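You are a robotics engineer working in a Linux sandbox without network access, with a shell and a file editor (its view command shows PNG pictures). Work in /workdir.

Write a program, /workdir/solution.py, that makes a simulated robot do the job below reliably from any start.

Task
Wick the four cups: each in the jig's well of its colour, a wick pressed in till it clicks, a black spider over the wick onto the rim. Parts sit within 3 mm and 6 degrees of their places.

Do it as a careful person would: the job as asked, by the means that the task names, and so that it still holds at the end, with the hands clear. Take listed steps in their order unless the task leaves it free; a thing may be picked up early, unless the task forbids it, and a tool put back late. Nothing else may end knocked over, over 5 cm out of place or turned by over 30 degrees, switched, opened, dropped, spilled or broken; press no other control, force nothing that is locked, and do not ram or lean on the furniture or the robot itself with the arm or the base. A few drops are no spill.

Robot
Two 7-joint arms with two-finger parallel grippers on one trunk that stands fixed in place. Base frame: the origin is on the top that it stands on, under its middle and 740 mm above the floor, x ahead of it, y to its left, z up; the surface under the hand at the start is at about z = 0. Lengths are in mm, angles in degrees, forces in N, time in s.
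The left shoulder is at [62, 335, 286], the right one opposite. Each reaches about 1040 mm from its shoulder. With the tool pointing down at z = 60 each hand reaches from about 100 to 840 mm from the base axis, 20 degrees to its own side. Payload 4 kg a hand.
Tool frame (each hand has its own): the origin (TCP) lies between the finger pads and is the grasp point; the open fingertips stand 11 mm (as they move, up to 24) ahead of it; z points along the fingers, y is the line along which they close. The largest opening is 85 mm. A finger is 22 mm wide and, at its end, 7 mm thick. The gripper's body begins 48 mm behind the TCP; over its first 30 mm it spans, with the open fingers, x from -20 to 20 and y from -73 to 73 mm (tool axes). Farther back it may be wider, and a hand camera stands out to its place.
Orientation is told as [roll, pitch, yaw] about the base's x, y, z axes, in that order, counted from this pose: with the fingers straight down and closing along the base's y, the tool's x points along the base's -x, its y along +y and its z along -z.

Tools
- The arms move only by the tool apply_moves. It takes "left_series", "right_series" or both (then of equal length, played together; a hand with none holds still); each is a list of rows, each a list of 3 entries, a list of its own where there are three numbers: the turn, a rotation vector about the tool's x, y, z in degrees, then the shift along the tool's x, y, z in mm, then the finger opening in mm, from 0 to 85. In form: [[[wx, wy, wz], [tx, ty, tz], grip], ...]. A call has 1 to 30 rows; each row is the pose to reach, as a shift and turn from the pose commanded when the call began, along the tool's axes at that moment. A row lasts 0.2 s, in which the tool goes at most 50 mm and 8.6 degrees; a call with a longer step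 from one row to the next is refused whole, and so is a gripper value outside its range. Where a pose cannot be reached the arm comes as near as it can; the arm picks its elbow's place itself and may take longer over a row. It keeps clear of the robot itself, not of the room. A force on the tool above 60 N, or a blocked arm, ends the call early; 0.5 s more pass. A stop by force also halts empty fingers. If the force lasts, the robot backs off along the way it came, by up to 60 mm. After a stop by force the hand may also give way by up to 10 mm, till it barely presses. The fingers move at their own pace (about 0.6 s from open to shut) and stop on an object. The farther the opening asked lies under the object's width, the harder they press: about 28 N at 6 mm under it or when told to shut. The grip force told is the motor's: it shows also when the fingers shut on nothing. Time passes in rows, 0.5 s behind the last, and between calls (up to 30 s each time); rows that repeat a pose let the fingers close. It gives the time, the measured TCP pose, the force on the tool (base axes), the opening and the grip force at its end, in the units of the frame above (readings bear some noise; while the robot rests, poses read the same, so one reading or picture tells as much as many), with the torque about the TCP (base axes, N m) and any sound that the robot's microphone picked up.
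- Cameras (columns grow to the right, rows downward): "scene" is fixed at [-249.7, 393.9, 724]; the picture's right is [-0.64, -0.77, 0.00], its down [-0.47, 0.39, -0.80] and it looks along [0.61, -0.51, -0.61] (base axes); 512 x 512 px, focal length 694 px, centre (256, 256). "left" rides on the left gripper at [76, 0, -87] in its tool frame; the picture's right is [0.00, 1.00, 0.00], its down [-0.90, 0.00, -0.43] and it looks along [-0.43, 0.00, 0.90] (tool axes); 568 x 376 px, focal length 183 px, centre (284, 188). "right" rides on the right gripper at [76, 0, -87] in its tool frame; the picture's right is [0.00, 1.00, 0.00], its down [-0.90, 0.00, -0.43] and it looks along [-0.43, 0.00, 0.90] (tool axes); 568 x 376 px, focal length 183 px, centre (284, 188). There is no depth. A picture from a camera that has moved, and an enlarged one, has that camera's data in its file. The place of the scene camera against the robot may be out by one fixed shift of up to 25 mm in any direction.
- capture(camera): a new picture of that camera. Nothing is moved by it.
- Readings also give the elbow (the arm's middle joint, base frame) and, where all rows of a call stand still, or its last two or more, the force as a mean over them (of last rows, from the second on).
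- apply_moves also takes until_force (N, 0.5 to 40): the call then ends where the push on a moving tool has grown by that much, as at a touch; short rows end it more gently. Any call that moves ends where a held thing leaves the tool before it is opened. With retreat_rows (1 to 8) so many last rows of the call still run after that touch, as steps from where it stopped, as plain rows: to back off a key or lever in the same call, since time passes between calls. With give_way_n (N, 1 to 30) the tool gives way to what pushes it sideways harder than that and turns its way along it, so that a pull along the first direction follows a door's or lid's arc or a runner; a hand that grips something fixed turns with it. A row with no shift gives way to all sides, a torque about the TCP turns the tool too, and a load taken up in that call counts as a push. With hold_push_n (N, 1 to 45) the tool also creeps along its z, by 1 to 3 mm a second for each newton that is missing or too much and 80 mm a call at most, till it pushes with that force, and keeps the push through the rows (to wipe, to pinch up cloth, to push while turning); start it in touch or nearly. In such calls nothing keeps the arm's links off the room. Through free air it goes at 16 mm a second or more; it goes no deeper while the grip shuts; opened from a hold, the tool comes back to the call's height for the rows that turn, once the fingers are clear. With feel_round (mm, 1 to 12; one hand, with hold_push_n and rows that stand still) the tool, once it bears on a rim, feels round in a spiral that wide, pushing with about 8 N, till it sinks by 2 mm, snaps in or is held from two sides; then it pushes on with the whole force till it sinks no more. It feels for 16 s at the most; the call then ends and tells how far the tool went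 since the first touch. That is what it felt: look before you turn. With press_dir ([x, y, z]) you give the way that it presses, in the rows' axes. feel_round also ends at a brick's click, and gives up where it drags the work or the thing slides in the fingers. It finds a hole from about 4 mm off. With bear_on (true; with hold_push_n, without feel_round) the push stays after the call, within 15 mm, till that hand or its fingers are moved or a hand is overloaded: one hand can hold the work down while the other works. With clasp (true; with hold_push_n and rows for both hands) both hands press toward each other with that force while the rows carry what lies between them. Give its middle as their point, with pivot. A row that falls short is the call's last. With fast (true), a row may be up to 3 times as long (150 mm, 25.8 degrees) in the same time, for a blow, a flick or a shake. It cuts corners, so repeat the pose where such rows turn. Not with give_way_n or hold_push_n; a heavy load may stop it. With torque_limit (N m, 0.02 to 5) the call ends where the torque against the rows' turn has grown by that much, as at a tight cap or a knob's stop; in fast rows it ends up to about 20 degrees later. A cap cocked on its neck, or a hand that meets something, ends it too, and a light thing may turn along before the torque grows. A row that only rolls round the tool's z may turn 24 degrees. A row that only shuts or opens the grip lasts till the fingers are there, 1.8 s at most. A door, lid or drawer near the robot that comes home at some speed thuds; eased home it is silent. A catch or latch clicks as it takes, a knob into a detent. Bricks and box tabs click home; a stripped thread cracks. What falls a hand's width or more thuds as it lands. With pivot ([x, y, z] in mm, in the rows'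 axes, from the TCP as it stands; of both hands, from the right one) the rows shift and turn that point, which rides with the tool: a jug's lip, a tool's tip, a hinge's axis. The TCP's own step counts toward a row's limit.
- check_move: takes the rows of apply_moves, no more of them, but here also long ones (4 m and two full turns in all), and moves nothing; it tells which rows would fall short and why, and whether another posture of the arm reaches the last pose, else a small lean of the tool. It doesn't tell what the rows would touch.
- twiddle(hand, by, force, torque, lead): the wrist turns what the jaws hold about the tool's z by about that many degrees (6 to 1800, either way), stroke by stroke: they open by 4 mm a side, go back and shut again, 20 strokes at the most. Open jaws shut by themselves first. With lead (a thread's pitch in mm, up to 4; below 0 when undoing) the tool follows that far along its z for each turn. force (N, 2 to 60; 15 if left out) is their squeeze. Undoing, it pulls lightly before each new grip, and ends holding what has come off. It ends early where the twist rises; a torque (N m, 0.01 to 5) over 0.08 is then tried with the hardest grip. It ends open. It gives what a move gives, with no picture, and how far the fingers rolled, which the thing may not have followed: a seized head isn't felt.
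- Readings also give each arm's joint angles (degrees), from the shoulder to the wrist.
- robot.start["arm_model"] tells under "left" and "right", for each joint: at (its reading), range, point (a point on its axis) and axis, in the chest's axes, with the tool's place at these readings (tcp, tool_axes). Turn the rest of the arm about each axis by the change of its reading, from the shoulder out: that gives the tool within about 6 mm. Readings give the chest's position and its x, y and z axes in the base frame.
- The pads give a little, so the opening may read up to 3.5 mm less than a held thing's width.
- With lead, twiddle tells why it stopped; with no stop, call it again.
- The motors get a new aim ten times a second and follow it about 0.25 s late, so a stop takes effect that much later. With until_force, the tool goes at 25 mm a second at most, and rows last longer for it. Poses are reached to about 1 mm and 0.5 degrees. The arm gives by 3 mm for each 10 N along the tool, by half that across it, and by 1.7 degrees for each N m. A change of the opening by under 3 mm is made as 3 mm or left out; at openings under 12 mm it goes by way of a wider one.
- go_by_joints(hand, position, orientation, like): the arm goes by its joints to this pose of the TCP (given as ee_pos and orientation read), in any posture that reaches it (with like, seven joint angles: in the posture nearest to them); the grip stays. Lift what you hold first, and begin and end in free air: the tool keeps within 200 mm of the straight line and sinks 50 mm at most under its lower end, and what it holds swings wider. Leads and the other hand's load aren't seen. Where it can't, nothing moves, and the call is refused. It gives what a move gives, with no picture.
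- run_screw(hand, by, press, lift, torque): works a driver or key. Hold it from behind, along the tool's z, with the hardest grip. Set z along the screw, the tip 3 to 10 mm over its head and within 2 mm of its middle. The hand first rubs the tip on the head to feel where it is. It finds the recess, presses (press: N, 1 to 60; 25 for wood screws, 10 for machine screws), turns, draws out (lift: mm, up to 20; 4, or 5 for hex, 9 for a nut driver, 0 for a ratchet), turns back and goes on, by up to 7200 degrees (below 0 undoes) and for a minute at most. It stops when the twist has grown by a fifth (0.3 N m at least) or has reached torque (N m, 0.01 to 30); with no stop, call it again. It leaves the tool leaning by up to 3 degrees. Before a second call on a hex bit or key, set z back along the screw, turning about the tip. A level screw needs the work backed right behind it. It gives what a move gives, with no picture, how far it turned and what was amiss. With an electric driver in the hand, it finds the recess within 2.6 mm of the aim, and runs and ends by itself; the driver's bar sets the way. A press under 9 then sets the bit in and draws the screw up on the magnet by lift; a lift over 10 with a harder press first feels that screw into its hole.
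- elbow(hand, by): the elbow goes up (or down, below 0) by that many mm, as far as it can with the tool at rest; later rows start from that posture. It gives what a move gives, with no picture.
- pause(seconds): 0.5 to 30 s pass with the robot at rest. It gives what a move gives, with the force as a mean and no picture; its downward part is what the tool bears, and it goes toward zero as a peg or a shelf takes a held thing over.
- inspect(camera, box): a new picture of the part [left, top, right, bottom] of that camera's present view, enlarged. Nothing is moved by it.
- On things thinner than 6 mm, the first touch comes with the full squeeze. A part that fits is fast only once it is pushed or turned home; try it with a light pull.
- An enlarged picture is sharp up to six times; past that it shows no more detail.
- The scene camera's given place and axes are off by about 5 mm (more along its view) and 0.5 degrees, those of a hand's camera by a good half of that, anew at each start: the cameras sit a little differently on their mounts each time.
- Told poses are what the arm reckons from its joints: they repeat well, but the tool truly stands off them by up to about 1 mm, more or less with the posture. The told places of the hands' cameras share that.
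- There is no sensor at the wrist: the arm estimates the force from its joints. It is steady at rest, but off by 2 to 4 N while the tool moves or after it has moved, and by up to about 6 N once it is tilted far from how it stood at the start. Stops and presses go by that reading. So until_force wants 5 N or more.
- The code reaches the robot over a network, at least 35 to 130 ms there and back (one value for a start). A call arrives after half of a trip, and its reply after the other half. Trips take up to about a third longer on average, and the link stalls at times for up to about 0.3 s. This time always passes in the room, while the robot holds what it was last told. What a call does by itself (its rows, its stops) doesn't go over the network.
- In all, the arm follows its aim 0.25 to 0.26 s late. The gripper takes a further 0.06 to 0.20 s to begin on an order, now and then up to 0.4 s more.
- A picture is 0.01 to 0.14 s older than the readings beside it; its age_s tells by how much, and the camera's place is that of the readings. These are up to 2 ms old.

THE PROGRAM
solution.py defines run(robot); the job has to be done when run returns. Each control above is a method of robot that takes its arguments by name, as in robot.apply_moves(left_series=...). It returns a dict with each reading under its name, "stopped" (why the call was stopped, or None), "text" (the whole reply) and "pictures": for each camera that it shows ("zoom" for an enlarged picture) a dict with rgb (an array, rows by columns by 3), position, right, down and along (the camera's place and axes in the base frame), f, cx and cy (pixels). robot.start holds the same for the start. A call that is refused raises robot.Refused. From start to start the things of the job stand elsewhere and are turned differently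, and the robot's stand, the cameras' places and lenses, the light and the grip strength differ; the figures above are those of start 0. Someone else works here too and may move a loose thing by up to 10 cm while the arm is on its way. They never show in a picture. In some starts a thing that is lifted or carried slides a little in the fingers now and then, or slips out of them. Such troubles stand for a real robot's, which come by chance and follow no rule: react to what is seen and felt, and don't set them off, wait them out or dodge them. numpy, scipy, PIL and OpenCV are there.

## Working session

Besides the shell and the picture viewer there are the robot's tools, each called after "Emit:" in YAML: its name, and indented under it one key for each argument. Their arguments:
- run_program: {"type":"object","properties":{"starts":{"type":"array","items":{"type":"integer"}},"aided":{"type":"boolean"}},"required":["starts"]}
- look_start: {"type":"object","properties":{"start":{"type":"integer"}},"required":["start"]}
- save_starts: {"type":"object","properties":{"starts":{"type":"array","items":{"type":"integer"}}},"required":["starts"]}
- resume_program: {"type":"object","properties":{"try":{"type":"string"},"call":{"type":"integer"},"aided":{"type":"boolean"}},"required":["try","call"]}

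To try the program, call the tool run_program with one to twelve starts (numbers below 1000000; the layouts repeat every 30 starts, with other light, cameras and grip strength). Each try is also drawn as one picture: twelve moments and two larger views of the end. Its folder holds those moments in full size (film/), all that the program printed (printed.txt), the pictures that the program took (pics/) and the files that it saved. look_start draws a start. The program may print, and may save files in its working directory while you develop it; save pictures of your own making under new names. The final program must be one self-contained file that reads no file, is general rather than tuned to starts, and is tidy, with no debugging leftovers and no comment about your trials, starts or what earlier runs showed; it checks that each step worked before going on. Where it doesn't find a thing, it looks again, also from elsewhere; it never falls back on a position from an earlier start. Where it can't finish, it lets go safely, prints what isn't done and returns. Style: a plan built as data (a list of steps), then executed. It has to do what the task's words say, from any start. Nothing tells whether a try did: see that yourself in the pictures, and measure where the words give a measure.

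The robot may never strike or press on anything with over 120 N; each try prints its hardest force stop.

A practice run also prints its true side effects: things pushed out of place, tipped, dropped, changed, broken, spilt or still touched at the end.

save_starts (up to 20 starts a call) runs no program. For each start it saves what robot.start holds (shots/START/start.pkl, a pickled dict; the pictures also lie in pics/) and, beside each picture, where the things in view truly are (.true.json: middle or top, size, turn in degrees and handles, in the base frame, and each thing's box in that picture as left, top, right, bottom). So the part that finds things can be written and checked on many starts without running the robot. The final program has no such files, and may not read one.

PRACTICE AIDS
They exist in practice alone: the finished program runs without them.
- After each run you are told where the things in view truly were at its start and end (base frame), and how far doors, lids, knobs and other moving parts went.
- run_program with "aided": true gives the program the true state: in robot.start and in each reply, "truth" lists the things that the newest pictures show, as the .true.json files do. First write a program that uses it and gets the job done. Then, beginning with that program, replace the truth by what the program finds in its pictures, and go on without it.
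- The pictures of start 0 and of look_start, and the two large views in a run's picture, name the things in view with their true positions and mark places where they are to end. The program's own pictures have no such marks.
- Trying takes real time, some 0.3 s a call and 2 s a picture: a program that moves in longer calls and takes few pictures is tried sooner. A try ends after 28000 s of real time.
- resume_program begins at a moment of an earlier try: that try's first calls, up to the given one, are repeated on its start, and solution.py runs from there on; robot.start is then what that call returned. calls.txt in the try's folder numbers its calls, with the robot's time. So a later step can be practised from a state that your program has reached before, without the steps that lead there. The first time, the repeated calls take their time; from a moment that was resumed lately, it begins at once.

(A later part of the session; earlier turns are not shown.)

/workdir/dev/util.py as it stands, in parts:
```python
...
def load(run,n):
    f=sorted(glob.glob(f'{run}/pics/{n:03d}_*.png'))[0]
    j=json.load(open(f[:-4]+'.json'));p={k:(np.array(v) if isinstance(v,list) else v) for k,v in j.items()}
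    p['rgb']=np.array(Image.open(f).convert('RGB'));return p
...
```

View /workdir/dev/m.png

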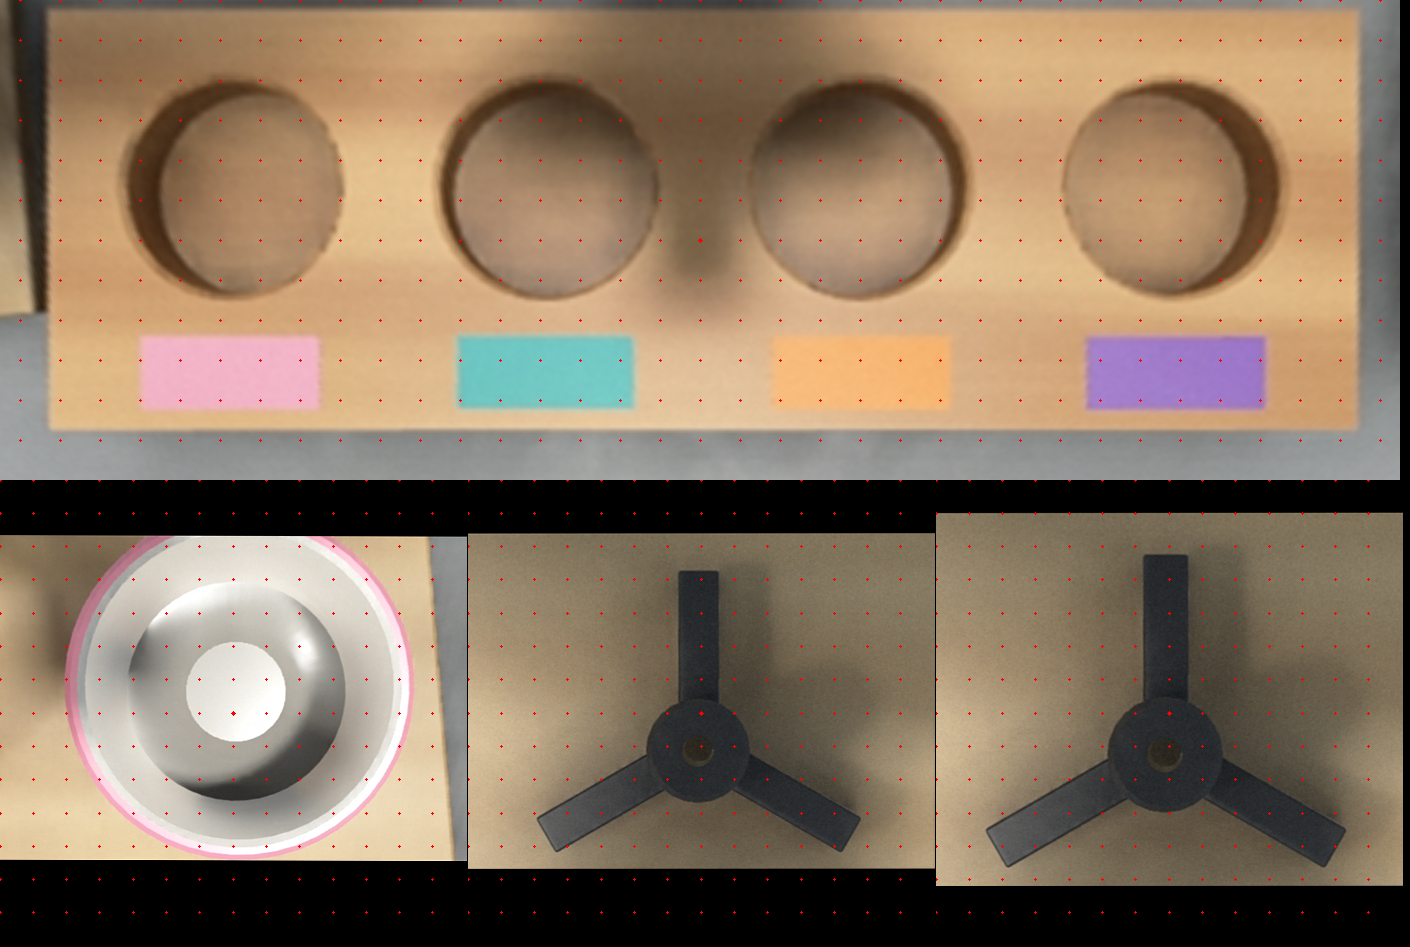

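```bash
cd /workdir && cat > dev/base.py <<'E'
import numpy as np, cv2, pickle, time, json
from scipy.spatial.transform import Rotation as Rot
R0=np.diag([-1.,1,-1])
def ori(yaw=0,pitch=0,roll=0): return Rot.from_euler('xyz',[roll,pitch,yaw],degrees=True).as_matrix()@R0
def extra(d):
    return [l for l in d['text'].split('\n') if not l.startswith(('left','right','chest','time'))]
class Arm:
    def __init__(s,robot,name):
        s.r=robot;s.n=name;s.read(robot.start);s.grip=85 if robot.start[name+'_width']>80 else 0;s.cp,s.cR=s.p,s.R
    def read(s,d):
        s.d=d
        s.p=np.array(d[s.n+'_ee_pos'],float);o=d[s.n+'_orientation'];s.R=ori(o[2],o[1],o[0])
    def log(s,tag):
        d=s.d;print(s.n[0],tag,'cmd',np.round(s.cp,1),'->',s.p,d[s.n+'_orientation'],'F',d[s.n+'_force'],'w',d[s.n+'_width'],d[s.n+'_grip_force'],'stop',d['stopped'],'t',d['time'],extra(d))
    def go(s,p=None,R=None,grip=None,step=40,hold=0,**kw):
        p=s.cp if p is None else np.array(p,float)
        if R is None:R=s.cR
        if grip is not None:s.grip=grip
        t=s.cR.T@(p-s.cp);w=Rot.from_matrix(s.cR.T@R).as_rotvec(degrees=True)
        n=max(1,int(np.ceil(max(np.linalg.norm(t)/step,np.linalg.norm(w)/7.5))))
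        rows=[[(w*k/n).tolist(),(t*k/n).tolist(),s.grip] for k in range(1,n+1)];rows+=[rows[-1]]*hold
        d=s.r.apply_moves(**{s.n+'_series':rows},**kw);s.read(d)
        s.cp,s.cR=p,R
        s.log('go')
        if d['stopped'] or 'hold_push_n' in kw: s.cp=s.p
        return d
    def wait(s,t=0.5):
        s.read(s.r.pause(seconds=t));s.log('pause')
def proj(pic,P):
    v=np.array(P,float)-pic['position'];z=v@pic['along']
    return np.stack([pic['cx']+pic['f']*(v@pic['right'])/z,pic['cy']+pic['f']*(v@pic['down'])/z],-1)
def zoom(robot,cam,P,half):
    pic=robot.capture(camera=cam)['pictures'][cam]
    u,v=proj(pic,P);h,w=pic['rgb'].shape[:2]
    box=[int(max(0,u-half)),int(max(0,v-half)),int(min(w,u+half)),int(min(h,v+half))]
    d=robot.inspect(camera=cam,box=box);z=d['pictures']['zoom']
    print('   truth',[(t['name'][-4:],t['centre'],t['tilt'],t['foot_top_z']) for t in d.get('truth',[]) if np.linalg.norm(np.array(t['centre'])-P)<60])
    return z
E
cat dev/base.py > solution.py; cat >> solution.py <<'E'
def run(robot):
    L=Arm(robot,'left');R=Arm(robot,'right')
    L.go([L.p[0],L.p[1],330]);L.go([294,184,330],ori(0));L.go([294,184,110],grip=68);L.wait();L.wait()
    L.go([294,184,62],step=20);L.wait()
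    L.go(grip=44);zoom(robot,'left',[294,184,60],70)
    L.go([294,184,140]);L.go([283,70,140]);L.go([283,70,90]);L.wait();zoom(robot,'left',[283,70,60],70)
    L.go([283,70,60],step=4,until_force=8);L.wait()
    L.go(grip=66);L.go([283,70,140]);zoom(robot,'left',[283,70,60],50)
    L.go([283,260,200]);L.go([283,260,150],ori(-90,-50))
    R.go([268,-267,290],ori(0),grip=30);R.go([268,-267,140]);R.wait();R.go([268,-267,95],step=20);R.wait()
    zoom(robot,'right',[268,-267,50],60)
    R.go(grip=0);R.go([268,-267,180],step=25);R.wait()
    zoom(robot,'right',[268,-267,130],60)
    R.go([283,70,180]);R.wait();zoom(robot,'right',[283,70,100],50);zoom(robot,'left',[283,70,130],70)
    R.go([283,70,120],step=20);R.wait()
    R.go([283,70,95],step=3,until_force=6);R.wait();zoom(robot,'left',[283,70,100],50)
    for k in range(7):
        d=R.go(R.cp-[0,0,2],hold=1)
        if 'click' in d['text'] or R.d['right_force'][2]>45:break
    zoom(robot,'left',[283,70,100],50)
    R.go(R.p,grip=30);R.go([283,70,150]);zoom(robot,'right',[283,70,80],50);zoom(robot,'left',[283,70,100],50)
    R.go([288,-336,150]);R.go([288,-336,70]);R.wait();R.go([288,-336,45],step=10);R.wait();zoom(robot,'right',[288,-336,25],50)
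    R.go(grip=0);R.go([288,-336,160],step=25);R.wait();zoom(robot,'right',[288,-336,140],50)
    R.go([283,70,160]);R.wait();zoom(robot,'right',[283,70,130],50);zoom(robot,'left',[283,70,130],50)
    R.go([283,70,300],ori(0,0,25));R.wait();zoom(robot,'left',[283,80,275],32)
    R.go([283,70,160],ori(0));R.go([283,70,142]);R.wait();zoom(robot,'right',[283,70,120],50);zoom(robot,'left',[283,70,115],35)
    R.go([283,70,98],step=4,until_force=6);R.wait();zoom(robot,'left',[283,70,90],35)
    R.go(R.p,grip=30);R.go([283,70,160]);zoom(robot,'right',[283,70,80],50);zoom(robot,'left',[283,70,90],35)
E
```

```text
(no output)
```

Emit:
run_program:
  starts: [1]
  aided: true

```text
start 1: the program ran to its end; ended at 95 s after 102 calls; force stops 0; side effects: none; picture: runs/004_start1/film.png
truly, at the start (base frame, mm): wicking jig middle [275.0, -47.0, 16.0], turned -90.0 degrees; candle cup middle [294.0, 184.0, 38.0], turned -85.0 degrees; wick spider middle [294.0, -336.0, 20.0], turned -90.0 degrees; candle cup middle [374.0, 279.0, 38.0], turned -85.0 degrees; wick spider middle [294.0, -418.0, 20.0], turned -90.0 degrees; candle cup middle [286.0, 272.0, 38.0], turned -85.0 degrees; wick spider middle [398.0, -327.0, 20.0], turned 77.0 degrees; candle cup middle [382.0, 192.0, 38.0], turned -85.0 degrees; wick spider middle [386.0, -418.0, 20.0], turned -90.0 degrees; stiff wick middle [268.0, -267.0, 54.0], turned -90.0 degrees; stiff wick middle [316.0, -267.0, 54.0], turned -90.0 degrees; stiff wick middle [364.0, -267.0, 54.0], turned -90.0 degrees; stiff wick middle [412.0, -267.0, 54.0], turned -90.0 degrees; wicking leaflet middle [587.0, -53.0, 133.0], turned -96.0 degrees; wick board middle [340.0, -352.0, 4.0], turned -90.0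 degrees; cup board middle [334.0, 232.0, 4.0], turned -85.0 degrees
truly, at the end (base frame, mm): wicking jig middle [275.0, -47.0, 16.0], turned -90.0 degrees; candle cup middle [282.0, 70.0, 44.0], turned -85.0 degrees; wick spider middle [294.0, -336.0, 20.0], turned -90.0 degrees; candle cup middle [374.0, 279.0, 38.0], turned -85.0 degrees; wick spider middle [294.0, -418.0, 20.0], turned -90.0 degrees; candle cup middle [286.0, 272.0, 38.0], turned -85.0 degrees; wick spider middle [398.0, -327.0, 20.0], turned 77.0 degrees; candle cup middle [382.0, 192.0, 38.0], turned -85.0 degrees; wick spider middle [386.0, -418.0, 20.0], turned -90.0 degrees; stiff wick middle [279.0, 85.0, 64.0], turned -93.0 degrees; stiff wick middle [316.0, -267.0, 54.0], turned -90.0 degrees; stiff wick middle [364.0, -267.0, 54.0], turned -90.0 degrees; stiff wick middle [412.0, -267.0, 54.0], turned -90.0 degrees; cup board middle [334.0, 232.0, 4.0], turned -85.0 degrees; wicking leaflet middle [587.0, -53.0, 133.0], turned -96.0 degrees
ruth [('ider', [294.0, -336.0, 20.0], 0, [8.0, 33.0]), ('oard', [340.0, -352.0, 4.0], 0, [0.0, 8.0])]
r go cmd [ 288. -336.   45.] -> [ 292.  -344.2  113.4] [0.3, -0.1, 0.6] F [2.3, -0.2, -2.6] w 0.0 31.2 stop None t 75.7 ['stops so far: 1']
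r go cmd [ 288. -336.  160.] -> [ 292.  -345.   228.4] [0.2, -0.1, 0.6] F [0.0, -0.6, -4.4] w 0.0 31.3 stop None t 77.3 ['stops so far: 1']
r pause cmd [ 288. -336.  160.] -> [ 292.1 -344.9  228.3] [0.3, -0.1, 0.6] F [0.0, -0.5, -4.3] w 0.0 31.0 stop None t 78.4 ['stops so far: 1']
   truth []
r go cmd [283.  70. 160.] -> [283.   55.5 229.7] [0.0, -0.1, 0.6] F [0.2, 0.7, -3.5] w 0.0 31.0 stop None t 81.4 ['stops so far: 1']
r pause cmd [283.  70. 160.] -> [283.5  55.4 230. ] [0.3, 0.0, 0.6] F [0.0, 0.8, -3.2] w 0.0 31.1 stop None t 82.5 ['stops so far: 1']
   truth []
   truth []
r go cmd [283.  70. 300.] -> [283.1  54.5 370.2] [25.3, 0.0, 0.7] F [-1.1, -2.5, -4.6] w 0.0 30.8 stop None t 84.2 ['stops so far: 1']
r pause cmd [283.  70. 300.] -> [283.   54.4 369.7] [25.2, 0.0, 0.7] F [-1.1, -2.1, -4.6] w 0.0 31.4 stop None t 85.3 ['stops so far: 1']
   truth []
r go cmd [283.  70. 160.] -> [283.6  54.7 229.2] [0.5, -0.1, 0.7] F [0.2, 0.3, -0.9] w 0.0 31.9 stop None t 86.8 ['stops so far: 1']
r go cmd [283.  70. 142.] -> [283.5  55.5 211.3] [0.4, -0.1, 0.7] F [0.5, 1.7, -2.5] w 0.0 31.2 stop None t 87.6 ['stops so far: 1']
r pause cmd [283.  70. 142.] -> [283.7  55.1 212.1] [0.5, -0.1, 0.7] F [0.5, 1.7, -2.6] w 0.0 31.3 stop None t 88.7 ['stops so far: 1']
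   truth [('wick', [279.0, 85.0, 64.0], 28, [18.0, 110.0])]
   truth [('wick', [279.0, 85.0, 64.0], 28, [18.0, 110.0])]
r go cmd [283.  70.  98.] -> [283.7  56.  167.6] [0.5, -0.1, 0.7] F [0.2, 0.2, -1.2] w 0.0 31.1 stop None t 91.8 ['stops so far: 1']
r pause cmd [283.  70.  98.] -> [283.6  56.  167.8] [0.5, -0.1, 0.7] F [0.2, 0.2, -1.2] w 0.0 31.5 stop None t 92.8 ['stops so far: 1']
   truth [(' cup', [282.0, 70.0, 44.0], 0, [14.0, 74.0]), ('wick', [279.0, 85.0, 64.0], 28, [18.0, 110.0])]
r go cmd [283.6  56.  167.8] -> [284.7  41.5 237.9] [0.6, -0.1, 0.7] F [1.7, -0.3, -3.7] w 30.0 0.1 stop None t 94.0 ['stops so far: 1']
r go cmd [283.  70. 160.] -> [283.2  55.2 230.4] [0.3, -0.2, 0.6] F [1.6, -1.8, -0.8] w 30.0 0.1 stop None t 94.8 ['stops so far: 1']
   truth [(' cup', [282.0, 70.0, 44.0], 0, [14.0, 74.0]), ('wick', [279.0, 85.0, 64.0], 28, [18.0, 110.0])]
   truth [(' cup', [282.0, 70.0, 44.0], 0, [14.0, 74.0]), ('wick', [279.0, 85.0, 64.0], 28, [18.0, 110.0])]
```

```bash
cd /workdir && cut -c1-330 runs/004_start1/printed.txt | head -62; ls runs/004_start1/pics/*zoom.png | xargs -n1 basename | tr '\n' ' '
```

```text
l go cmd [542.9  24.6 330. ] -> [542.4  24.3 329.7] [0.0, 0.0, 0.1] F [-0.2, 0.3, -0.5] w 85.2 0.1 stop None t 0.8 []
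l go cmd [294. 184. 330.] -> [293.8 183.9 329.6] [-0.1, 0.0, 0.1] F [0.0, 1.0, 1.3] w 85.2 0.0 stop None t 3.1 []
l go cmd [294. 184. 110.] -> [294.1 184.4 109.4] [0.0, 0.1, 0.1] F [-0.8, -0.2, 0.5] w 68.4 0.0 stop None t 5.0 []
l pause cmd [294. 184. 110.] -> [294.3 184.3 109.7] [0.0, 0.0, 0.1] F [-0.9, -0.1, 0.5] w 68.4 0.1 stop None t 6.1 []
l pause cmd [294. 184. 110.] -> [294.3 184.3 109.7] [0.0, 0.0, 0.1] F [-0.8, -0.3, 0.5] w 68.4 0.0 stop None t 7.2 []
l go cmd [294. 184.  62.] -> [293.9 184.1  62. ] [0.0, 0.1, 0.1] F [-0.7, 0.6, 0.1] w 68.4 0.0 stop None t 8.4 []
l pause cmd [294. 184.  62.] -> [293.9 184.1  62. ] [0.0, 0.0, 0.1] F [-0.8, 0.5, -0.2] w 68.4 0.1 stop None t 9.4 []
l go cmd [294. 184.  62.] -> [293.9 184.   62.1] [0.0, 0.0, 0.1] F [-0.6, 0.5, 0.0] w 51.6 38.2 stop None t 11.1 []
   truth [(' cup', [294.0, 184.0, 38.0], 0, [8.0, 68.0])]
l go cmd [294. 184. 140.] -> [293.8 183.9 140.9] [0.0, 0.0, 0.1] F [0.4, 0.9, -1.2] w 51.6 38.0 stop None t 12.3 []
l go cmd [283.  70. 140.] -> [283.1  69.7 139.5] [0.1, 0.0, 0.1] F [-0.3, 1.5, -1.8] w 51.6 37.6 stop None t 13.5 []
l go cmd [283.  70.  90.] -> [282.9  69.9  89.7] [0.0, 0.0, 0.1] F [0.4, 0.9, 0.2] w 51.6 38.2 stop None t 14.4 []
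l pause cmd [283.  70.  90.] -> [282.9  70.1  89.9] [0.0, 0.0, 0.1] F [0.5, 0.9, 0.3] w 51.6 38.8 stop None t 15.5 []
   truth [(' cup', [283.0, 70.0, 66.0], 0, [36.0, 96.0])]
l go cmd [283.  70.  60.] -> [282.6  69.9  68.2] [0.0, 0.0, 0.1] F [-0.2, 1.1, 1.5] w 51.6 37.7 stop stopped in row 8 (left hand): the force on the tool changed by as much as was asked; the commanded pose now lies on the row's line, as far along as the tool got t 17.9 ["stopped in row 8 (left hand): the force on the tool changed
l pause cmd [282.6  69.9  68.2] -> [282.7  70.   68.2] [0.0, 0.0, 0.1] F [0.1, 0.9, 1.2] w 51.6 37.7 stop None t 19.0 []
l go cmd [282.6  69.9  68.2] -> [282.7  69.9  68.1] [0.0, 0.0, 0.1] F [0.3, 1.1, 1.1] w 66.0 0.2 stop None t 20.0 []
l go cmd [283.  70. 140.] -> [283.   70.4 140. ] [-0.1, -0.1, 0.1] F [-0.6, 0.2, 0.2] w 66.0 0.0 stop None t 20.9 []
   truth [(' cup', [282.0, 70.0, 44.0], 0, [14.0, 74.0])]
l go cmd [283. 260. 200.] -> [283.9 259.4 200.2] [0.0, 0.0, 0.1] F [-0.3, 0.7, 0.5] w 66.0 0.1 stop None t 23.4 []
l go cmd [283. 260. 150.] -> [285.  261.7 163.7] [-0.6, -49.0, -87.3] F [0.3, 2.5, -1.0] w 66.0 0.0 stop stopped in row 14 (left hand): the arm was blocked; the commanded pose is now the measured one t 32.1 ['the left upper arm leant on something, up to 25 N', 'stops so far: 1', 'stopped in row 14 (left hand): the arm was blocke
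r go cmd [ 268. -267.  290.] -> [ 267.9 -266.7  290.5] [0.0, -0.3, 0.0] F [1.5, -0.9, -2.1] w 30.4 0.1 stop None t 35.4 ['stops so far: 1']
r go cmd [ 268. -267.  140.] -> [ 267.5 -267.5  140.5] [0.0, 0.1, -0.1] F [0.9, -0.4, -3.3] w 30.4 0.0 stop None t 36.9 ['stops so far: 1']
r pause cmd [ 268. -267.  140.] -> [ 267.8 -267.5  140.5] [-0.1, 0.0, 0.0] F [0.6, -0.2, -3.5] w 30.4 0.1 stop None t 38.0 ['stops so far: 1']
r go cmd [ 268. -267.   95.] -> [ 268.7 -267.2   95.2] [-0.3, 0.0, -0.1] F [-1.3, -1.9, -2.0] w 30.4 0.1 stop None t 41.4 ['stops so far: 1']
r pause cmd [ 268. -267.   95.] -> [ 268.4 -267.1   95.2] [-0.3, 0.1, 0.0] F [-1.3, -2.0, -2.0] w 30.4 0.0 stop None t 42.5 ['stops so far: 1']
   truth [('wick', [268.0, -267.0, 54.0], 0, [8.0, 100.0]), ('wick', [316.0, -267.0, 54.0], 0, [8.0, 100.0])]
r go cmd [ 268. -267.   95.] -> [ 268.4 -267.1   95.2] [-0.3, 0.1, 0.0] F [-1.3, -2.0, -2.0] w 3.2 33.7 stop None t 43.8 ['stops so far: 1']
r go cmd [ 268. -267.  180.] -> [ 267.9 -266.8  180.2] [-0.1, 0.0, 0.0] F [-0.3, -1.6, -4.1] w 3.2 33.6 stop None t 45.8 ['stops so far: 1']
r pause cmd [ 268. -267.  180.] -> [ 268.  -266.8  180. ] [-0.1, 0.0, 0.0] F [-0.3, -1.7, -4.0] w 3.2 34.0 stop None t 46.9 ['stops so far: 1']
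   truth [('wick', [268.0, -267.0, 139.0], 0, [93.0, 185.0])]
r go cmd [283.  70. 180.] -> [282.9  62.4 179.1] [-0.1, 0.0, 0.0] F [-1.5, -1.7, -4.0] w 3.2 33.8 stop None t 52.0 ['stops so far: 1']
r pause cmd [283.  70. 180.] -> [282.9  62.5 179.6] [-0.1, 0.0, 0.0] F [-1.4, -1.4, -4.0] w 3.2 33.7 stop None t 53.0 ['stops so far: 1']
   truth [(' cup', [282.0, 70.0, 44.0], 0, [14.0, 74.0]), ('wick', [283.0, 62.0, 138.0], 0, [92.0, 185.0])]
   truth [('wick', [283.0, 62.0, 138.0], 0, [92.0, 184.0])]
r go cmd [283.  70. 120.] -> [283.2  62.9 167.2] [-0.1, 0.0, 0.0] F [-0.6, 0.4, -2.5] w 3.2 33.5 stop None t 54.1 ['stops so far: 1']
r pause cmd [283.  70. 120.] -> [283.2  62.6 167.1] [-0.1, 0.0, 0.0] F [-0.6, 0.4, -2.5] w 3.2 33.5 stop None t 55.2 ['stops so far: 1']
r go cmd [283.  70.  95.] -> [282.9  62.5 161.2] [-0.1, 0.0, 0.0] F [-0.4, 0.8, -2.2] w 3.2 32.9 stop None t 56.6 ['stops so far: 1']
r pause cmd [283.  70.  95.] -> [282.9  62.5 161.3] [-0.1, 0.0, 0.0] F [-0.4, 0.8, -2.2] w 3.2 33.5 stop None t 57.6 ['stops so far: 1']
   truth [(' cup', [282.0, 70.0, 44.0], 0, [14.0, 74.0]), ('wick', [283.0, 62.0, 120.0], 0, [74.0, 166.0])]
r go cmd [283.  70.  93.] -> [282.9  62.5 161.3] [-0.1, 0.0, 0.0] F [-0.4, 0.8, -2.2] w 3.2 33.5 stop None t 58.8 ['stops so far: 1']
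r go cmd [283.  70.  91.] -> [282.9  62.5 161.3] [-0.1, 0.0, 0.0] F [-0.3, 0.8, -2.2] w 3.2 33.6 stop None t 59.8 ['stops so far: 1']
r go cmd [283.  70.  89.] -> [282.9  62.5 161.3] [-0.1, 0.0, 0.0] F [-0.4, 0.7, -2.2] w 3.2 33.9 stop None t 60.8 ['stops so far: 1']
r go cmd [283.  70.  87.] -> [282.9  62.5 161.3] [-0.1, 0.0, 0.0] F [-0.4, 0.7, -2.2] w 3.2 33.4 stop None t 61.7 ['stops so far: 1']
r go cmd [283.  70.  85.] -> [282.9  62.5 161.3] [-0.1, 0.0, 0.0] F [-0.4, 0.7, -2.2] w 3.2 33.1 stop None t 62.7 ['stops so far: 1']
r go cmd [283.  70.  83.] -> [282.9  62.5 161.3] [-0.1, 0.0, 0.0] F [-0.4, 0.8, -2.2] w 3.2 33.7 stop None t 63.7 ['stops so far: 1']
r go cmd [283.  70.  81.] -> [282.9  62.5 161.3] [-0.1, 0.0, 0.0] F [-0.4, 0.7, -2.2] w 3.2 33.4 stop None t 64.7 ['stops so far: 1']
   truth [(' cup', [282.0, 70.0, 44.0], 0, [14.0, 74.0]), ('wick', [283.0, 62.0, 120.0], 0, [74.0, 166.0])]
r go cmd [282.9  62.5 161.3] -> [283.2  54.3 231.7] [0.2, -0.1, 0.6] F [2.1, -0.7, -3.9] w 30.0 0.0 stop None t 66.0 ['stops so far: 1']
r go cmd [283.  70. 150.] -> [284.   59.1 219.6] [0.5, 0.2, 1.0] F [1.2, -0.3, -2.7] w 30.0 0.1 stop None t 67.0 ['stops so far: 1']
   truth [(' cup', [282.0, 70.0, 44.0], 0, [14.0, 74.0]), ('wick', [279.0, 85.0, 64.0], 28, [18.0, 110.0])]
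   truth [(' cup', [282.0, 70.0, 44.0], 0, [14.0, 74.0]), ('wick', [279.0, 85.0, 64.0], 28, [18.0, 110.0])]
r go cmd [ 288. -336.  150.] -> [ 291.6 -344.6  217.8] [0.6, 0.0, 0.7] F [1.2, 2.6, -3.8] w 30.0 0.0 stop None t 70.1 ['stops so far: 1']
r go cmd [ 288. -336.   70.] -> [ 291.6 -344.4  138.7] [0.3, 0.1, 0.6] F [0.9, -0.1, -2.3] w 30.0 0.2 stop None t 71.0 ['stops so far: 1']
r pause cmd [ 288. -336.   70.] -> [ 291.6 -343.9  138.2] [0.3, -0.1, 0.6] F [0.8, -0.1, -2.7] w 30.0 0.0 stop None t 72.1 ['stops so far: 1']
r go cmd [ 288. -336.   45.] -> [ 292.  -344.4  113.1] [0.3, 0.0, 0.5] F [2.3, -0.3, -2.6] w 30.0 0.1 stop None t 73.3 ['stops so far: 1']
r pause cmd [ 288. -336.   45.] -> [ 292.  -344.1  113.4] [0.3, -0.1, 0.6] F [2.4, -0.2, -2.6] w 30.0 0.1 stop None t 74.4 ['stops so far: 1']
   truth [('ider', [294.0, -336.0, 20.0], 0, [8.0, 33.0]), ('oard', [340.0, -352.0, 4.0], 0, [0.0, 8.0])]
r go cmd [ 288. -336.   45.] -> [ 292.  -344.2  113.4] [0.3, -0.1, 0.6] F [2.3, -0.2, -2.6] w 0.0 31.2 stop None t 75.7 ['stops so far: 1']
r go cmd [ 288. -336.  160.] -> [ 292.  -345.   228.4] [0.2, -0.1, 0.6] F [0.0, -0.6, -4.4] w 0.0 31.3 stop None t 77.3 ['stops so far: 1']
r pause cmd [ 288. -336.  160.] -> [ 292.1 -344.9  228.3] [0.3, -0.1, 0.6] F [0.0, -0.5, -4.3] w 0.0 31.0 stop None t 78.4 ['stops so far: 1']
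   truth []
012_zoom.png 018_zoom.png 025_zoom.png 037_zoom.png 043_zoom.png 048_zoom.png 050_zoom.png 057_zoom.png 067_zoom.png 071_zoom.png 073_zoom.png 081_zoom.png 087_zoom.png 092_zoom.png 094_zoom.png 098_zoom.png 104_zoom.png 106_zoom.png 111_zoom.png 115_zoom.png 117_zoom.png 
```

View /workdir/runs/004_start1/film.png

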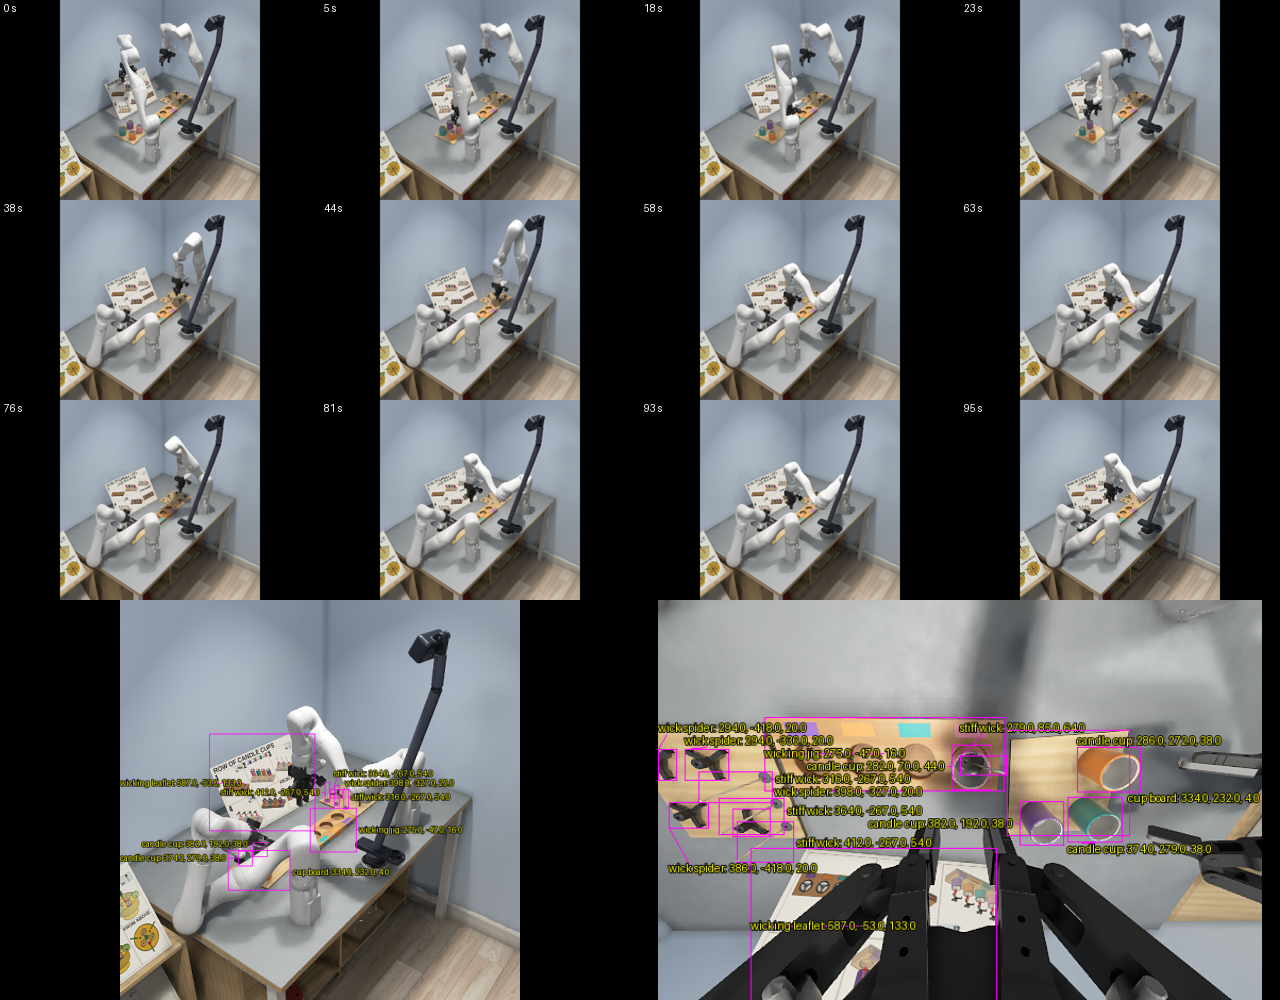

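```bash
cd /workdir && cat > dev/layouts.py <<'E'
import json,numpy as np
def things(i):
    T={}
    for c in ('scene','left','right'):
        for t in json.load(open(f'/workdir/shots/{i}/pics/000_{c}.true.json'))['things']:
            T[(t['name'],tuple(t['centre']))]=t
    return list(T.values())
def by(i,n): return [t for t in things(i) if t['name']==n]
def rz(a):
    a=np.radians(a);return np.array([[np.cos(a),-np.sin(a)],[np.sin(a),np.cos(a)]])
def wells(i):
    j=by(i,'wicking jig')[0];return [np.array(j['centre'][:2])+rz(j['yaw'])@[x,8] for x in(-117,-39,39,117)]
E
python3 - <<'E'
import sys;sys.path.insert(0,'dev')
from layouts import *
import pickle
m=pickle.load(open('shots/0/start.pkl','rb'))['arm_model']['left'];P=np.array(m['point'])
print('links',np.linalg.norm(P[1]-P[3]),np.linalg.norm(P[3]-P[5]),np.linalg.norm(P[5]-m['tcp']))
def need(p,z,S):
    h=np.linalg.norm(np.array(p[:2])-S)
    for t in range(0,60):
        if np.hypot(h+310*np.sin(np.radians(t)),z+310*np.cos(np.radians(t))-286)>=265:return t
SL=np.array([62,335]);SR=np.array([62,-335])
for i in range(30):
    lf=by(i,'wicking leaflet')[0];n=rz(lf['yaw'])@[0,1]
    print(i,'cup',sorted(need(t['centre'],62,SL) for t in by(i,'candle cup')),'wick',sorted(need(t['centre'],95,SR) for t in by(i,'stiff wick')),'spider',sorted(need(np.array(t['centre'])-[6,0,0],45,SR) for t in by(i,'wick spider')),
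      'wells L',[int(np.linalg.norm(w-SL)) for w in wells(i)],'R',[int(np.linalg.norm(w-SR)) for w in wells(i)],'mast',int(min(np.linalg.norm(w) for w in wells(i))),'leaf',int(min((np.array(lf['centre'][:2])-w)@n-96.5 for w in wells(i))))
E
```

```text
links 420.80538257013774 314.50255960802605 309.50008077543373
0 cup [0, 0, 0, 4] wick [0, 0, 0, 4] spider [0, 0, 3, 6] wells L [469, 472, 487, 514] R [448, 371, 294, 217] mast 252 leaf 108
1 cup [0, 0, 0, 4] wick [0, 0, 0, 4] spider [0, 0, 3, 6] wells L [345, 408, 475, 545] R [461, 394, 332, 279] mast 283 leaf 194
2 cup [0, 0, 5, 14] wick [0, 0, 0, 0] spider [0, 0, 3, 13] wells L [187, 245, 312, 382] R [507, 507, 518, 541] mast 220 leaf 75
3 cup [0, 0, 4, 6] wick [0, 0, 0, 0] spider [0, 0, 0, 6] wells L [395, 349, 315, 298] R [308, 385, 462, 539] mast 175 leaf 207
4 cup [0, 0, 2, 5] wick [0, 0, 0, 0] spider [0, 0, 0, 7] wells L [306, 314, 340, 380] R [579, 501, 423, 346] mast 203 leaf 162
5 cup [0, 0, 0, 1] wick [0, 0, 0, 5] spider [0, 0, 1, 5] wells L [434, 409, 398, 403] R [252, 316, 385, 456] mast 163 leaf 151
6 cup [0, 0, 8, 14] wick [0, 0, 3, 12] spider [0, 0, 12, 17] wells L [315, 383, 454, 527] R [439, 369, 302, 241] mast 233 leaf 189
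7 cup [0, 0, 4, 7] wick [0, 0, 0, 0] spider [0, 0, 6, 6] wells L [472, 414, 363, 322] R [530, 478, 435, 402] mast 204 leaf 92
8 cup [0, 0, 2, 5] wick [0, 0, 0, 0] spider [0, 0, 2, 5] wells L [308, 367, 431, 500] R [505, 437, 371, 312] mast 285 leaf 210
9 cup [0, 0, 0, 0] wick [0, 0, 0, 6] spider [0, 0, 0, 3] wells L [487, 458, 442, 440] R [469, 399, 333, 274] mast 202 leaf 93
10 cup [0, 0, 11, 13] wick [0, 0, 0, 6] spider [0, 0, 13, 14] wells L [430, 372, 322, 286] R [465, 429, 406, 396] mast 138 leaf 86
11 cup [0, 0, 9, 14] wick [0, 0, 1, 8] spider [0, 0, 15, 17] wells L [501, 427, 356, 288] R [367, 364, 377, 405] mast 162 leaf 130
12 cup [0, 0, 8, 17] wick [0, 0, 4, 13] spider [0, 0, 13, 16] wells L [315, 383, 454, 527] R [439, 369, 302, 241] mast 233 leaf 222
13 cup [0, 0, 0, 6] wick [0, 0, 0, 2] spider [0, 0, 1, 4] wells L [315, 386, 458, 533] R [381, 349, 333, 334] mast 161 leaf 188
14 cup [0, 0, 3, 11] wick [0, 0, 3, 12] spider [0, 0, 12, 15] wells L [315, 383, 454, 527] R [439, 369, 302, 241] mast 233 leaf 202
15 cup [0, 0, 9, 13] wick [0, 0, 1, 8] spider [0, 0, 11, 15] wells L [274, 339, 408, 480] R [486, 413, 344, 279] mast 235 leaf 229
16 cup [6, 8, 22, 27] wick [0, 0, 0, 0] spider [0, 6, 12, 23] wells L [229, 251, 293, 348] R [442, 454, 479, 514] mast 140 leaf 75
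17 cup [0, 0, 0, 2] wick [0, 0, 0, 1] spider [0, 0, 2, 4] wells L [531, 491, 460, 441] R [466, 399, 338, 284] mast 216 leaf 67
18 cup [0, 0, 0, 3] wick [0, 0, 0, 1] spider [0, 0, 4, 5] wells L [453, 418, 395, 387] R [238, 309, 383, 458] mast 182 leaf 162
19 cup [0, 0, 13, 13] wick [0, 0, 1, 8] spider [0, 0, 15, 15] wells L [274, 339, 408, 480] R [486, 413, 344, 279] mast 235 leaf 202
20 cup [0, 5, 13, 22] wick [0, 5, 13, 23] spider [6, 8, 23, 27] wells L [291, 363, 438, 513] R [422, 348, 276, 209] mast 183 leaf 191
21 cup [0, 0, 0, 4] wick [0, 0, 0, 2] spider [0, 0, 1, 4] wells L [380, 427, 481, 542] R [333, 354, 389, 435] mast 187 leaf 77
22 cup [0, 0, 0, 2] wick [0, 0, 0, 0] spider [0, 0, 0, 4] wells L [433, 394, 368, 357] R [533, 468, 408, 355] mast 184 leaf 105
23 cup [0, 0, 0, 1] wick [0, 0, 0, 6] spider [0, 0, 0, 5] wells L [588, 525, 468, 417] R [229, 290, 357, 428] mast 308 leaf 185
24 cup [0, 0, 12, 17] wick [0, 0, 1, 8] spider [0, 0, 15, 15] wells L [432, 395, 371, 363] R [488, 427, 373, 328] mast 150 leaf 82
25 cup [0, 5, 11, 22] wick [0, 5, 14, 24] spider [5, 5, 21, 27] wells L [291, 363, 438, 513] R [422, 348, 276, 209] mast 183 leaf 245
26 cup [0, 2, 8, 19] wick [0, 0, 1, 8] spider [0, 0, 15, 15] wells L [517, 439, 362, 285] R [359, 370, 397, 436] mast 209 leaf 126
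27 cup [0, 0, 0, 8] wick [0, 0, 0, 1] spider [0, 0, 4, 4] wells L [345, 408, 475, 545] R [461, 394, 332, 279] mast 283 leaf 209
28 cup [0, 0, 0, 3] wick [0, 0, 0, 0] spider [0, 0, 5, 6] wells L [467, 409, 359, 321] R [489, 443, 406, 382] mast 172 leaf 103
29 cup [0, 0, 0, 1] wick [0, 0, 0, 6] spider [0, 0, 0, 5] wells L [635, 561, 488, 416] R [362, 334, 321, 328] mast 228 leaf 108
```

```bash
cd /workdir && cat > dev/base.py <<'E'
import numpy as np, cv2, pickle, time, json
from scipy.spatial.transform import Rotation as Rot
R0=np.diag([-1.,1,-1])
WR=309.5
def wrap(a): return (a+180)%360-180
def ori(yaw=0,pitch=0,roll=0): return Rot.from_euler('xyz',[roll,pitch,yaw],degrees=True).as_matrix()@R0
def att(head,tilt=0): return Rot.from_euler('yz',[-tilt,head-180],degrees=True).as_matrix()@R0
STD=[h+k for h in('left_','right_') for k in('ee_pos','orientation','force','torque','width','grip_force','joint angles','elbow')]+['time','chest position','chest axes','text','truth','pictures','stopped']
def extra(d): return {k:v for k,v in d.items() if k not in STD and 'joints allow' not in k}
class Arm:
    def __init__(s,robot,name):
        s.r=robot;s.n=name;s.read(robot.start);s.grip=85 if robot.start[name+'_width']>80 else 0;s.cp,s.cR=s.p,s.R
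        s.S=np.array([62,335 if name=='left' else -335,286.])
    def read(s,d):
        s.d=d
        s.p=np.array(d[s.n+'_ee_pos'],float);o=d[s.n+'_orientation'];s.R=ori(o[2],o[1],o[0])
    def log(s,tag):
        d=s.d;print(s.n[0],tag,np.round(s.cp,1),'err',np.round(s.p-s.cp,1),'%.1f'%np.degrees(Rot.from_matrix(s.R.T@s.cR).magnitude()),'J',[int(j) for j in d[s.n+'_joint angles']],'elb',int(d[s.n+'_elbow'][2]),'F',d[s.n+'_force'],'w',d[s.n+'_width'],d[s.n+'_grip_force'],'t',d['time'],(d['stopped'] or '')[:60],str(extra(d))[:300] if extra(d) else '')
    def polar(s,p,R):
        W=p-WR*R[:,2]-s.S;a=np.degrees(np.arctan2(W[1],W[0]));head=np.degrees(np.arctan2(R[1,1],R[0,1]))+90
        return np.array([np.hypot(*W[:2]),a,p[2],wrap(head-a),np.degrees(np.arcsin(-R[2,0]))])
    def unpolar(s,q):
        R=att(q[1]+q[3],q[4]);a=np.radians(q[1]);p=s.S+q[0]*np.array([np.cos(a),np.sin(a),0])+WR*R[:,2];p[2]=q[2];return p,R
    def send(s,poses,hold=0,**kw):
        poses=list(poses)+[poses[-1]]*hold
        for i in range(0,len(poses),30):
            ch=poses[i:i+30]
            rows=[[Rot.from_matrix(s.cR.T@R).as_rotvec(degrees=True).tolist(),(s.cR.T@(p-s.cp)).tolist(),s.grip] for p,R in ch]
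            d=s.r.apply_moves(**{s.n+'_series':rows},**kw);s.read(d);s.cp,s.cR=ch[-1]
            s.log('go')
            if d['stopped'] or 'hold_push_n' in kw or np.linalg.norm(s.p-s.cp)>25: s.cp,s.cR=s.p,s.R;break
        return d
    def go(s,p=None,R=None,grip=None,step=40,**kw):
        p=s.cp if p is None else np.array(p,float)
        if R is None:R=s.cR
        if grip is not None:s.grip=grip
        w=Rot.from_matrix(s.cR.T@R).as_rotvec()
        n=max(1,int(np.ceil(max(np.linalg.norm(p-s.cp)/step,np.degrees(np.linalg.norm(w))/7.5))))
        return s.send([(s.cp+(p-s.cp)*k/n,s.cR@Rot.from_rotvec(w*k/n).as_matrix()) for k in range(1,n+1)],**kw)
    def swing(s,p,R,grip=None,**kw):
        if grip is not None:s.grip=grip
        p=np.array(p,float);a=s.polar(s.cp,s.cR);b=s.polar(p,R)
        j7=s.d[s.n+'_joint angles'][6]*(1 if s.n=='left' else -1)
        if abs(a[3])>120 and abs(j7)>100 and a[3]*j7>0:a[3]-=360*np.sign(a[3])
        for n in range(1,200):
            P=[(s.cp,s.cR)]+[s.unpolar(a+(b-a)*k/n) for k in range(1,n)]+[(p,R)]
            if all(np.linalg.norm(u[0]-v[0])<40 and np.degrees(Rot.from_matrix(u[1].T@v[1]).magnitude())<7.5 for u,v in zip(P,P[1:])):break
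        return s.send(P[1:],**kw)
    def out(s,p): return np.degrees(np.arctan2(p[1]-s.S[1],p[0]-s.S[0]))
    def wait(s,t=0.5):
        s.read(s.r.pause(seconds=t));s.log('pause')
    def elbow(s,by=200):
        s.read(s.r.elbow(hand=s.n,by=by));s.log('elbow')
def proj(pic,P):
    v=np.array(P,float)-pic['position'];z=v@pic['along']
    return np.stack([pic['cx']+pic['f']*(v@pic['right'])/z,pic['cy']+pic['f']*(v@pic['down'])/z],-1)
def zoom(robot,cam,P,half):
    pic=robot.capture(camera=cam)['pictures'][cam]
    u,v=proj(pic,P);h,w=pic['rgb'].shape[:2]
    box=[int(max(0,u-half)),int(max(0,v-half)),int(min(w,u+half)),int(min(h,v+half))]
    d=robot.inspect(camera=cam,box=box);z=d['pictures']['zoom']
    print('   truth',[(t['name'][-4:],t['centre'],t['tilt'],t['foot_top_z']) for t in d.get('truth',[]) if np.linalg.norm(np.array(t['centre'])-P)<60 and 'board' not in t['name']])
    return z
E
python3 - <<'E'
import sys;sys.path.insert(0,'/workdir/dev')
from base import *
print(att(0,20).round(2)); print(att(180,0).round(2))
E
sed -i 's/\[-tilt,head-180\]/[-tilt,head-180]/' dev/base.py
cat dev/base.py > solution.py; cat >> solution.py <<'E'
def run(robot):
    L=Arm(robot,'left');R=Arm(robot,'right')
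    L.log('s');R.log('s')
    L.go([L.p[0],L.p[1],340]);R.go([R.p[0],R.p[1],340])
    L.swing([400,380,340],att(0));L.elbow()
    R.swing([400,-335,340],att(0));R.elbow()
    def at(A,p,t,rho=0):
        A.swing(p,att(A.out(p)+rho,t));A.wait()
    at(R,[168,-267,170],24);R.go([168,-267,128]);R.wait();R.go([168,-267,170]);R.elbow()
    at(R,[183,70,170],24);R.go([183,70,110]);R.go([183,70,170]);R.elbow()
    at(R,[188,-336,170],27);R.go([188,-336,65]);R.wait();R.go([188,-336,170])
    at(R,[183,-164,170],27,40);R.go([183,-164,110]);R.go([183,-164,170])
    at(R,[188,-418,170],22);R.go([188,-418,65]);R.go([188,-418,170])
    at(R,[183,-8,170],22,90);R.go([183,-8,110]);R.go([183,-8,170]);R.elbow()
    at(R,[280,-418,170],6);R.go([280,-418,65]);R.go([280,-418,170])
    at(R,[95,100,170],6,0);R.go([95,100,105]);R.go([95,100,170]);R.elbow()
    at(R,[95,100,170],23,-30);R.go([95,100,105]);R.go([95,100,170]);R.elbow()
    at(R,[400,-335,340],0)
    at(L,[190,290,170],22);L.go([190,290,105]);L.go([190,290,170])
    at(L,[183,-164,170],22);L.go([183,-164,70]);L.go([183,-164,170]);L.elbow()
E
```

```text
[[ 0.94  0.   -0.34]
 [ 0.   -1.   -0.  ]
 [-0.34  0.   -0.94]]
[[-1.  0.  0.]
 [ 0.  1.  0.]
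 [ 0.  0. -1.]]
```

Emit:
run_program:
  starts: [25]
  aided: true

```text
start 25: the program ran to its end; ended at 106 s after 60 calls; force stops 0; side effects: none; picture: runs/005_start25/film.png
truly, at the start (base frame, mm): wicking jig middle [175.0, -47.0, 16.0], turned -90.0 degrees; candle cup middle [198.0, 191.0, 38.0], turned -89.0 degrees; wick spider middle [194.0, -336.0, 20.0], turned -90.0 degrees; candle cup middle [284.0, 281.0, 38.0], turned -89.0 degrees; wick spider middle [194.0, -418.0, 20.0], turned -90.0 degrees; candle cup middle [196.0, 279.0, 38.0], turned -89.0 degrees; wick spider middle [298.0, -342.0, 20.0], turned 179.0 degrees; candle cup middle [286.0, 193.0, 38.0], turned -89.0 degrees; wick spider middle [286.0, -418.0, 20.0], turned -90.0 degrees; stiff wick middle [168.0, -267.0, 54.0], turned -90.0 degrees; stiff wick middle [216.0, -267.0, 54.0], turned -90.0 degrees; stiff wick middle [264.0, -267.0, 54.0], turned -90.0 degrees; stiff wick middle [312.0, -267.0, 54.0], turned -90.0 degrees; wicking leaflet middle [527.0, -56.0, 133.0], turned -91.0 degrees; wick board middle [240.0, -352.0, 4.0], turned -90.0 degrees
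truly, at the end (base frame, mm): wicking jig middle [175.0, -47.0, 16.0], turned -90.0 degrees; candle cup middle [198.0, 191.0, 38.0], turned -89.0 degrees; wick spider middle [194.0, -336.0, 20.0], turned -90.0 degrees; candle cup middle [284.0, 281.0, 38.0], turned -89.0 degrees; wick spider middle [194.0, -418.0, 20.0], turned -90.0 degrees; candle cup middle [196.0, 279.0, 38.0], turned -89.0 degrees; wick spider middle [298.0, -342.0, 20.0], turned 179.0 degrees; candle cup middle [286.0, 193.0, 38.0], turned -89.0 degrees; wick spider middle [286.0, -418.0, 20.0], turned -90.0 degrees; stiff wick middle [168.0, -267.0, 54.0], turned -90.0 degrees; stiff wick middle [216.0, -267.0, 54.0], turned -90.0 degrees; stiff wick middle [264.0, -267.0, 54.0], turned -90.0 degrees; stiff wick middle [312.0, -267.0, 54.0], turned -90.0 degrees; wick board middle [240.0, -352.0, 4.0], turned -90.0 degrees; wicking leaflet middle [527.0, -56.0, 133.0], turned -91.0 degrees; cup board middle [241.0, 236.0, 4.0], turned -89.0 degrees

r go [ 95. 100. 170.] err [ 0.3 -0.1  0.8] 0.2 J [72, 40, -11, 80, -3, 81, -25] elb 609 F [1.3, -0.8, -0.6] w 85.3 0.1 t 82.2  
r pause [ 95. 100. 170.] err [ 0.1 -0.1  0.7] 0.1 J [72, 40, -11, 80, -3, 81, -25] elb 609 F [1.1, -0.9, -0.6] w 85.3 0.1 t 83.3  {'left_mean force': [-1.18, -0.07, -0.65], 'right_mean force': [1.11, -0.89, -0.65]}
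r go [ 95. 100. 105.] err [ 0.1 -0.2  1. ] 0.1 J [72, 45, -10, 83, -2, 72, -24] elb 582 F [1.0, 0.0, 2.0] w 85.3 0.1 t 84.2  
r go [ 95. 100. 170.] err [ 0.1 -0.1  1. ] 0.3 J [72, 39, -11, 80, -2, 80, -25] elb 608 F [0.4, 0.5, -0.3] w 85.3 0.0 t 85.2  
r elbow [ 95. 100. 170.] err [ 0.4 -0.3  0.8] 0.1 J [72, 40, -11, 80, -2, 81, -25] elb 609 F [0.4, 0.7, -0.1] w 85.3 0.0 t 86.1  {'right hand out of reach, approached as far as the arm can': 'row 1'}
r go [ 400. -335.  340.] err [-0.1 -0.2  0.5] 0.2 J [12, 3, 15, 96, -1, 79, 2] elb 706 F [0.3, 1.7, 1.0] w 85.3 0.0 t 90.4  
r pause [ 400. -335.  340.] err [0.4 0.1 0.4] 0.1 J [12, 4, 15, 96, -1, 79, 2] elb 704 F [0.1, 1.7, 0.9] w 85.3 0.1 t 91.5  {'left_mean force': [-1.15, -0.07, -0.69], 'right_mean force': [0.01, 1.63, 0.87]}
l go [190. 290. 170.] err [-0.5  0.1 -0.1] 0.3 J [41, 7, 27, 134, -1, 60, 6] elb 702 F [-1.0, 0.7, -0.7] w 85.3 0.1 t 93.8  
l pause [190. 290. 170.] err [0.  0.1 0.2] 0.2 J [41, 7, 27, 134, -2, 60, 6] elb 701 F [-0.9, 0.8, -0.8] w 85.3 0.0 t 94.8  {'left_mean force': [-0.92, 0.67, -0.76], 'right_mean force': [0.0, 1.67, 0.87]}
l go [190. 290. 105.] err [-0.6  0.1 -0.2] 0.4 J [37, 19, 24, 140, -8, 44, 13] elb 681 F [-1.0, 0.6, -2.3] w 85.3 0.0 t 95.8  
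l go [190. 290. 170.] err [-1.   0.3  0.1] 0.1 J [41, 7, 26, 134, -1, 60, 6] elb 703 F [-1.5, 0.8, -2.2] w 85.3 0.0 t 96.7  
l go [ 183. -164.  170.] err [0.4 0.2 0.9] 0.3 J [77, 50, 3, 57, -2, 94, 1] elb 554 F [-1.0, 0.4, -2.7] w 85.3 0.0 t 101.3  
l pause [ 183. -164.  170.] err [0.3 0.2 0.7] 0.3 J [77, 50, 3, 57, -2, 94, 1] elb 554 F [-0.9, 0.5, -2.5] w 85.3 0.0 t 102.3  {'left_mean force': [-1.02, 0.5, -2.66], 'right_mean force': [-0.04, 1.63, 0.89]}
l go [ 183. -164.   70.] err [ 0.3 -0.2  0.7] 0.2 J [78, 57, 4, 62, -3, 82, 2] elb 514 F [-1.8, -1.0, 0.3] w 85.3 0.1 t 103.5  
l go [ 183. -164.  170.] err [-0.6 -0.6 -0.2] 0.1 J [77, 50, 4, 56, -2, 94, 2] elb 552 F [0.0, 0.9, -1.1] w 85.3 0.0 t 105.4  
l elbow [ 183. -164.  170.] err [-0.5 -0.5 -0.2] 0.1 J [77, 50, 4, 56, -2, 94, 2] elb 552 F [-0.1, 0.9, -1.0] w 85.3 0.0 t 106.3  {'left hand out of reach, approached as far as the arm can': 'row 1'}
```

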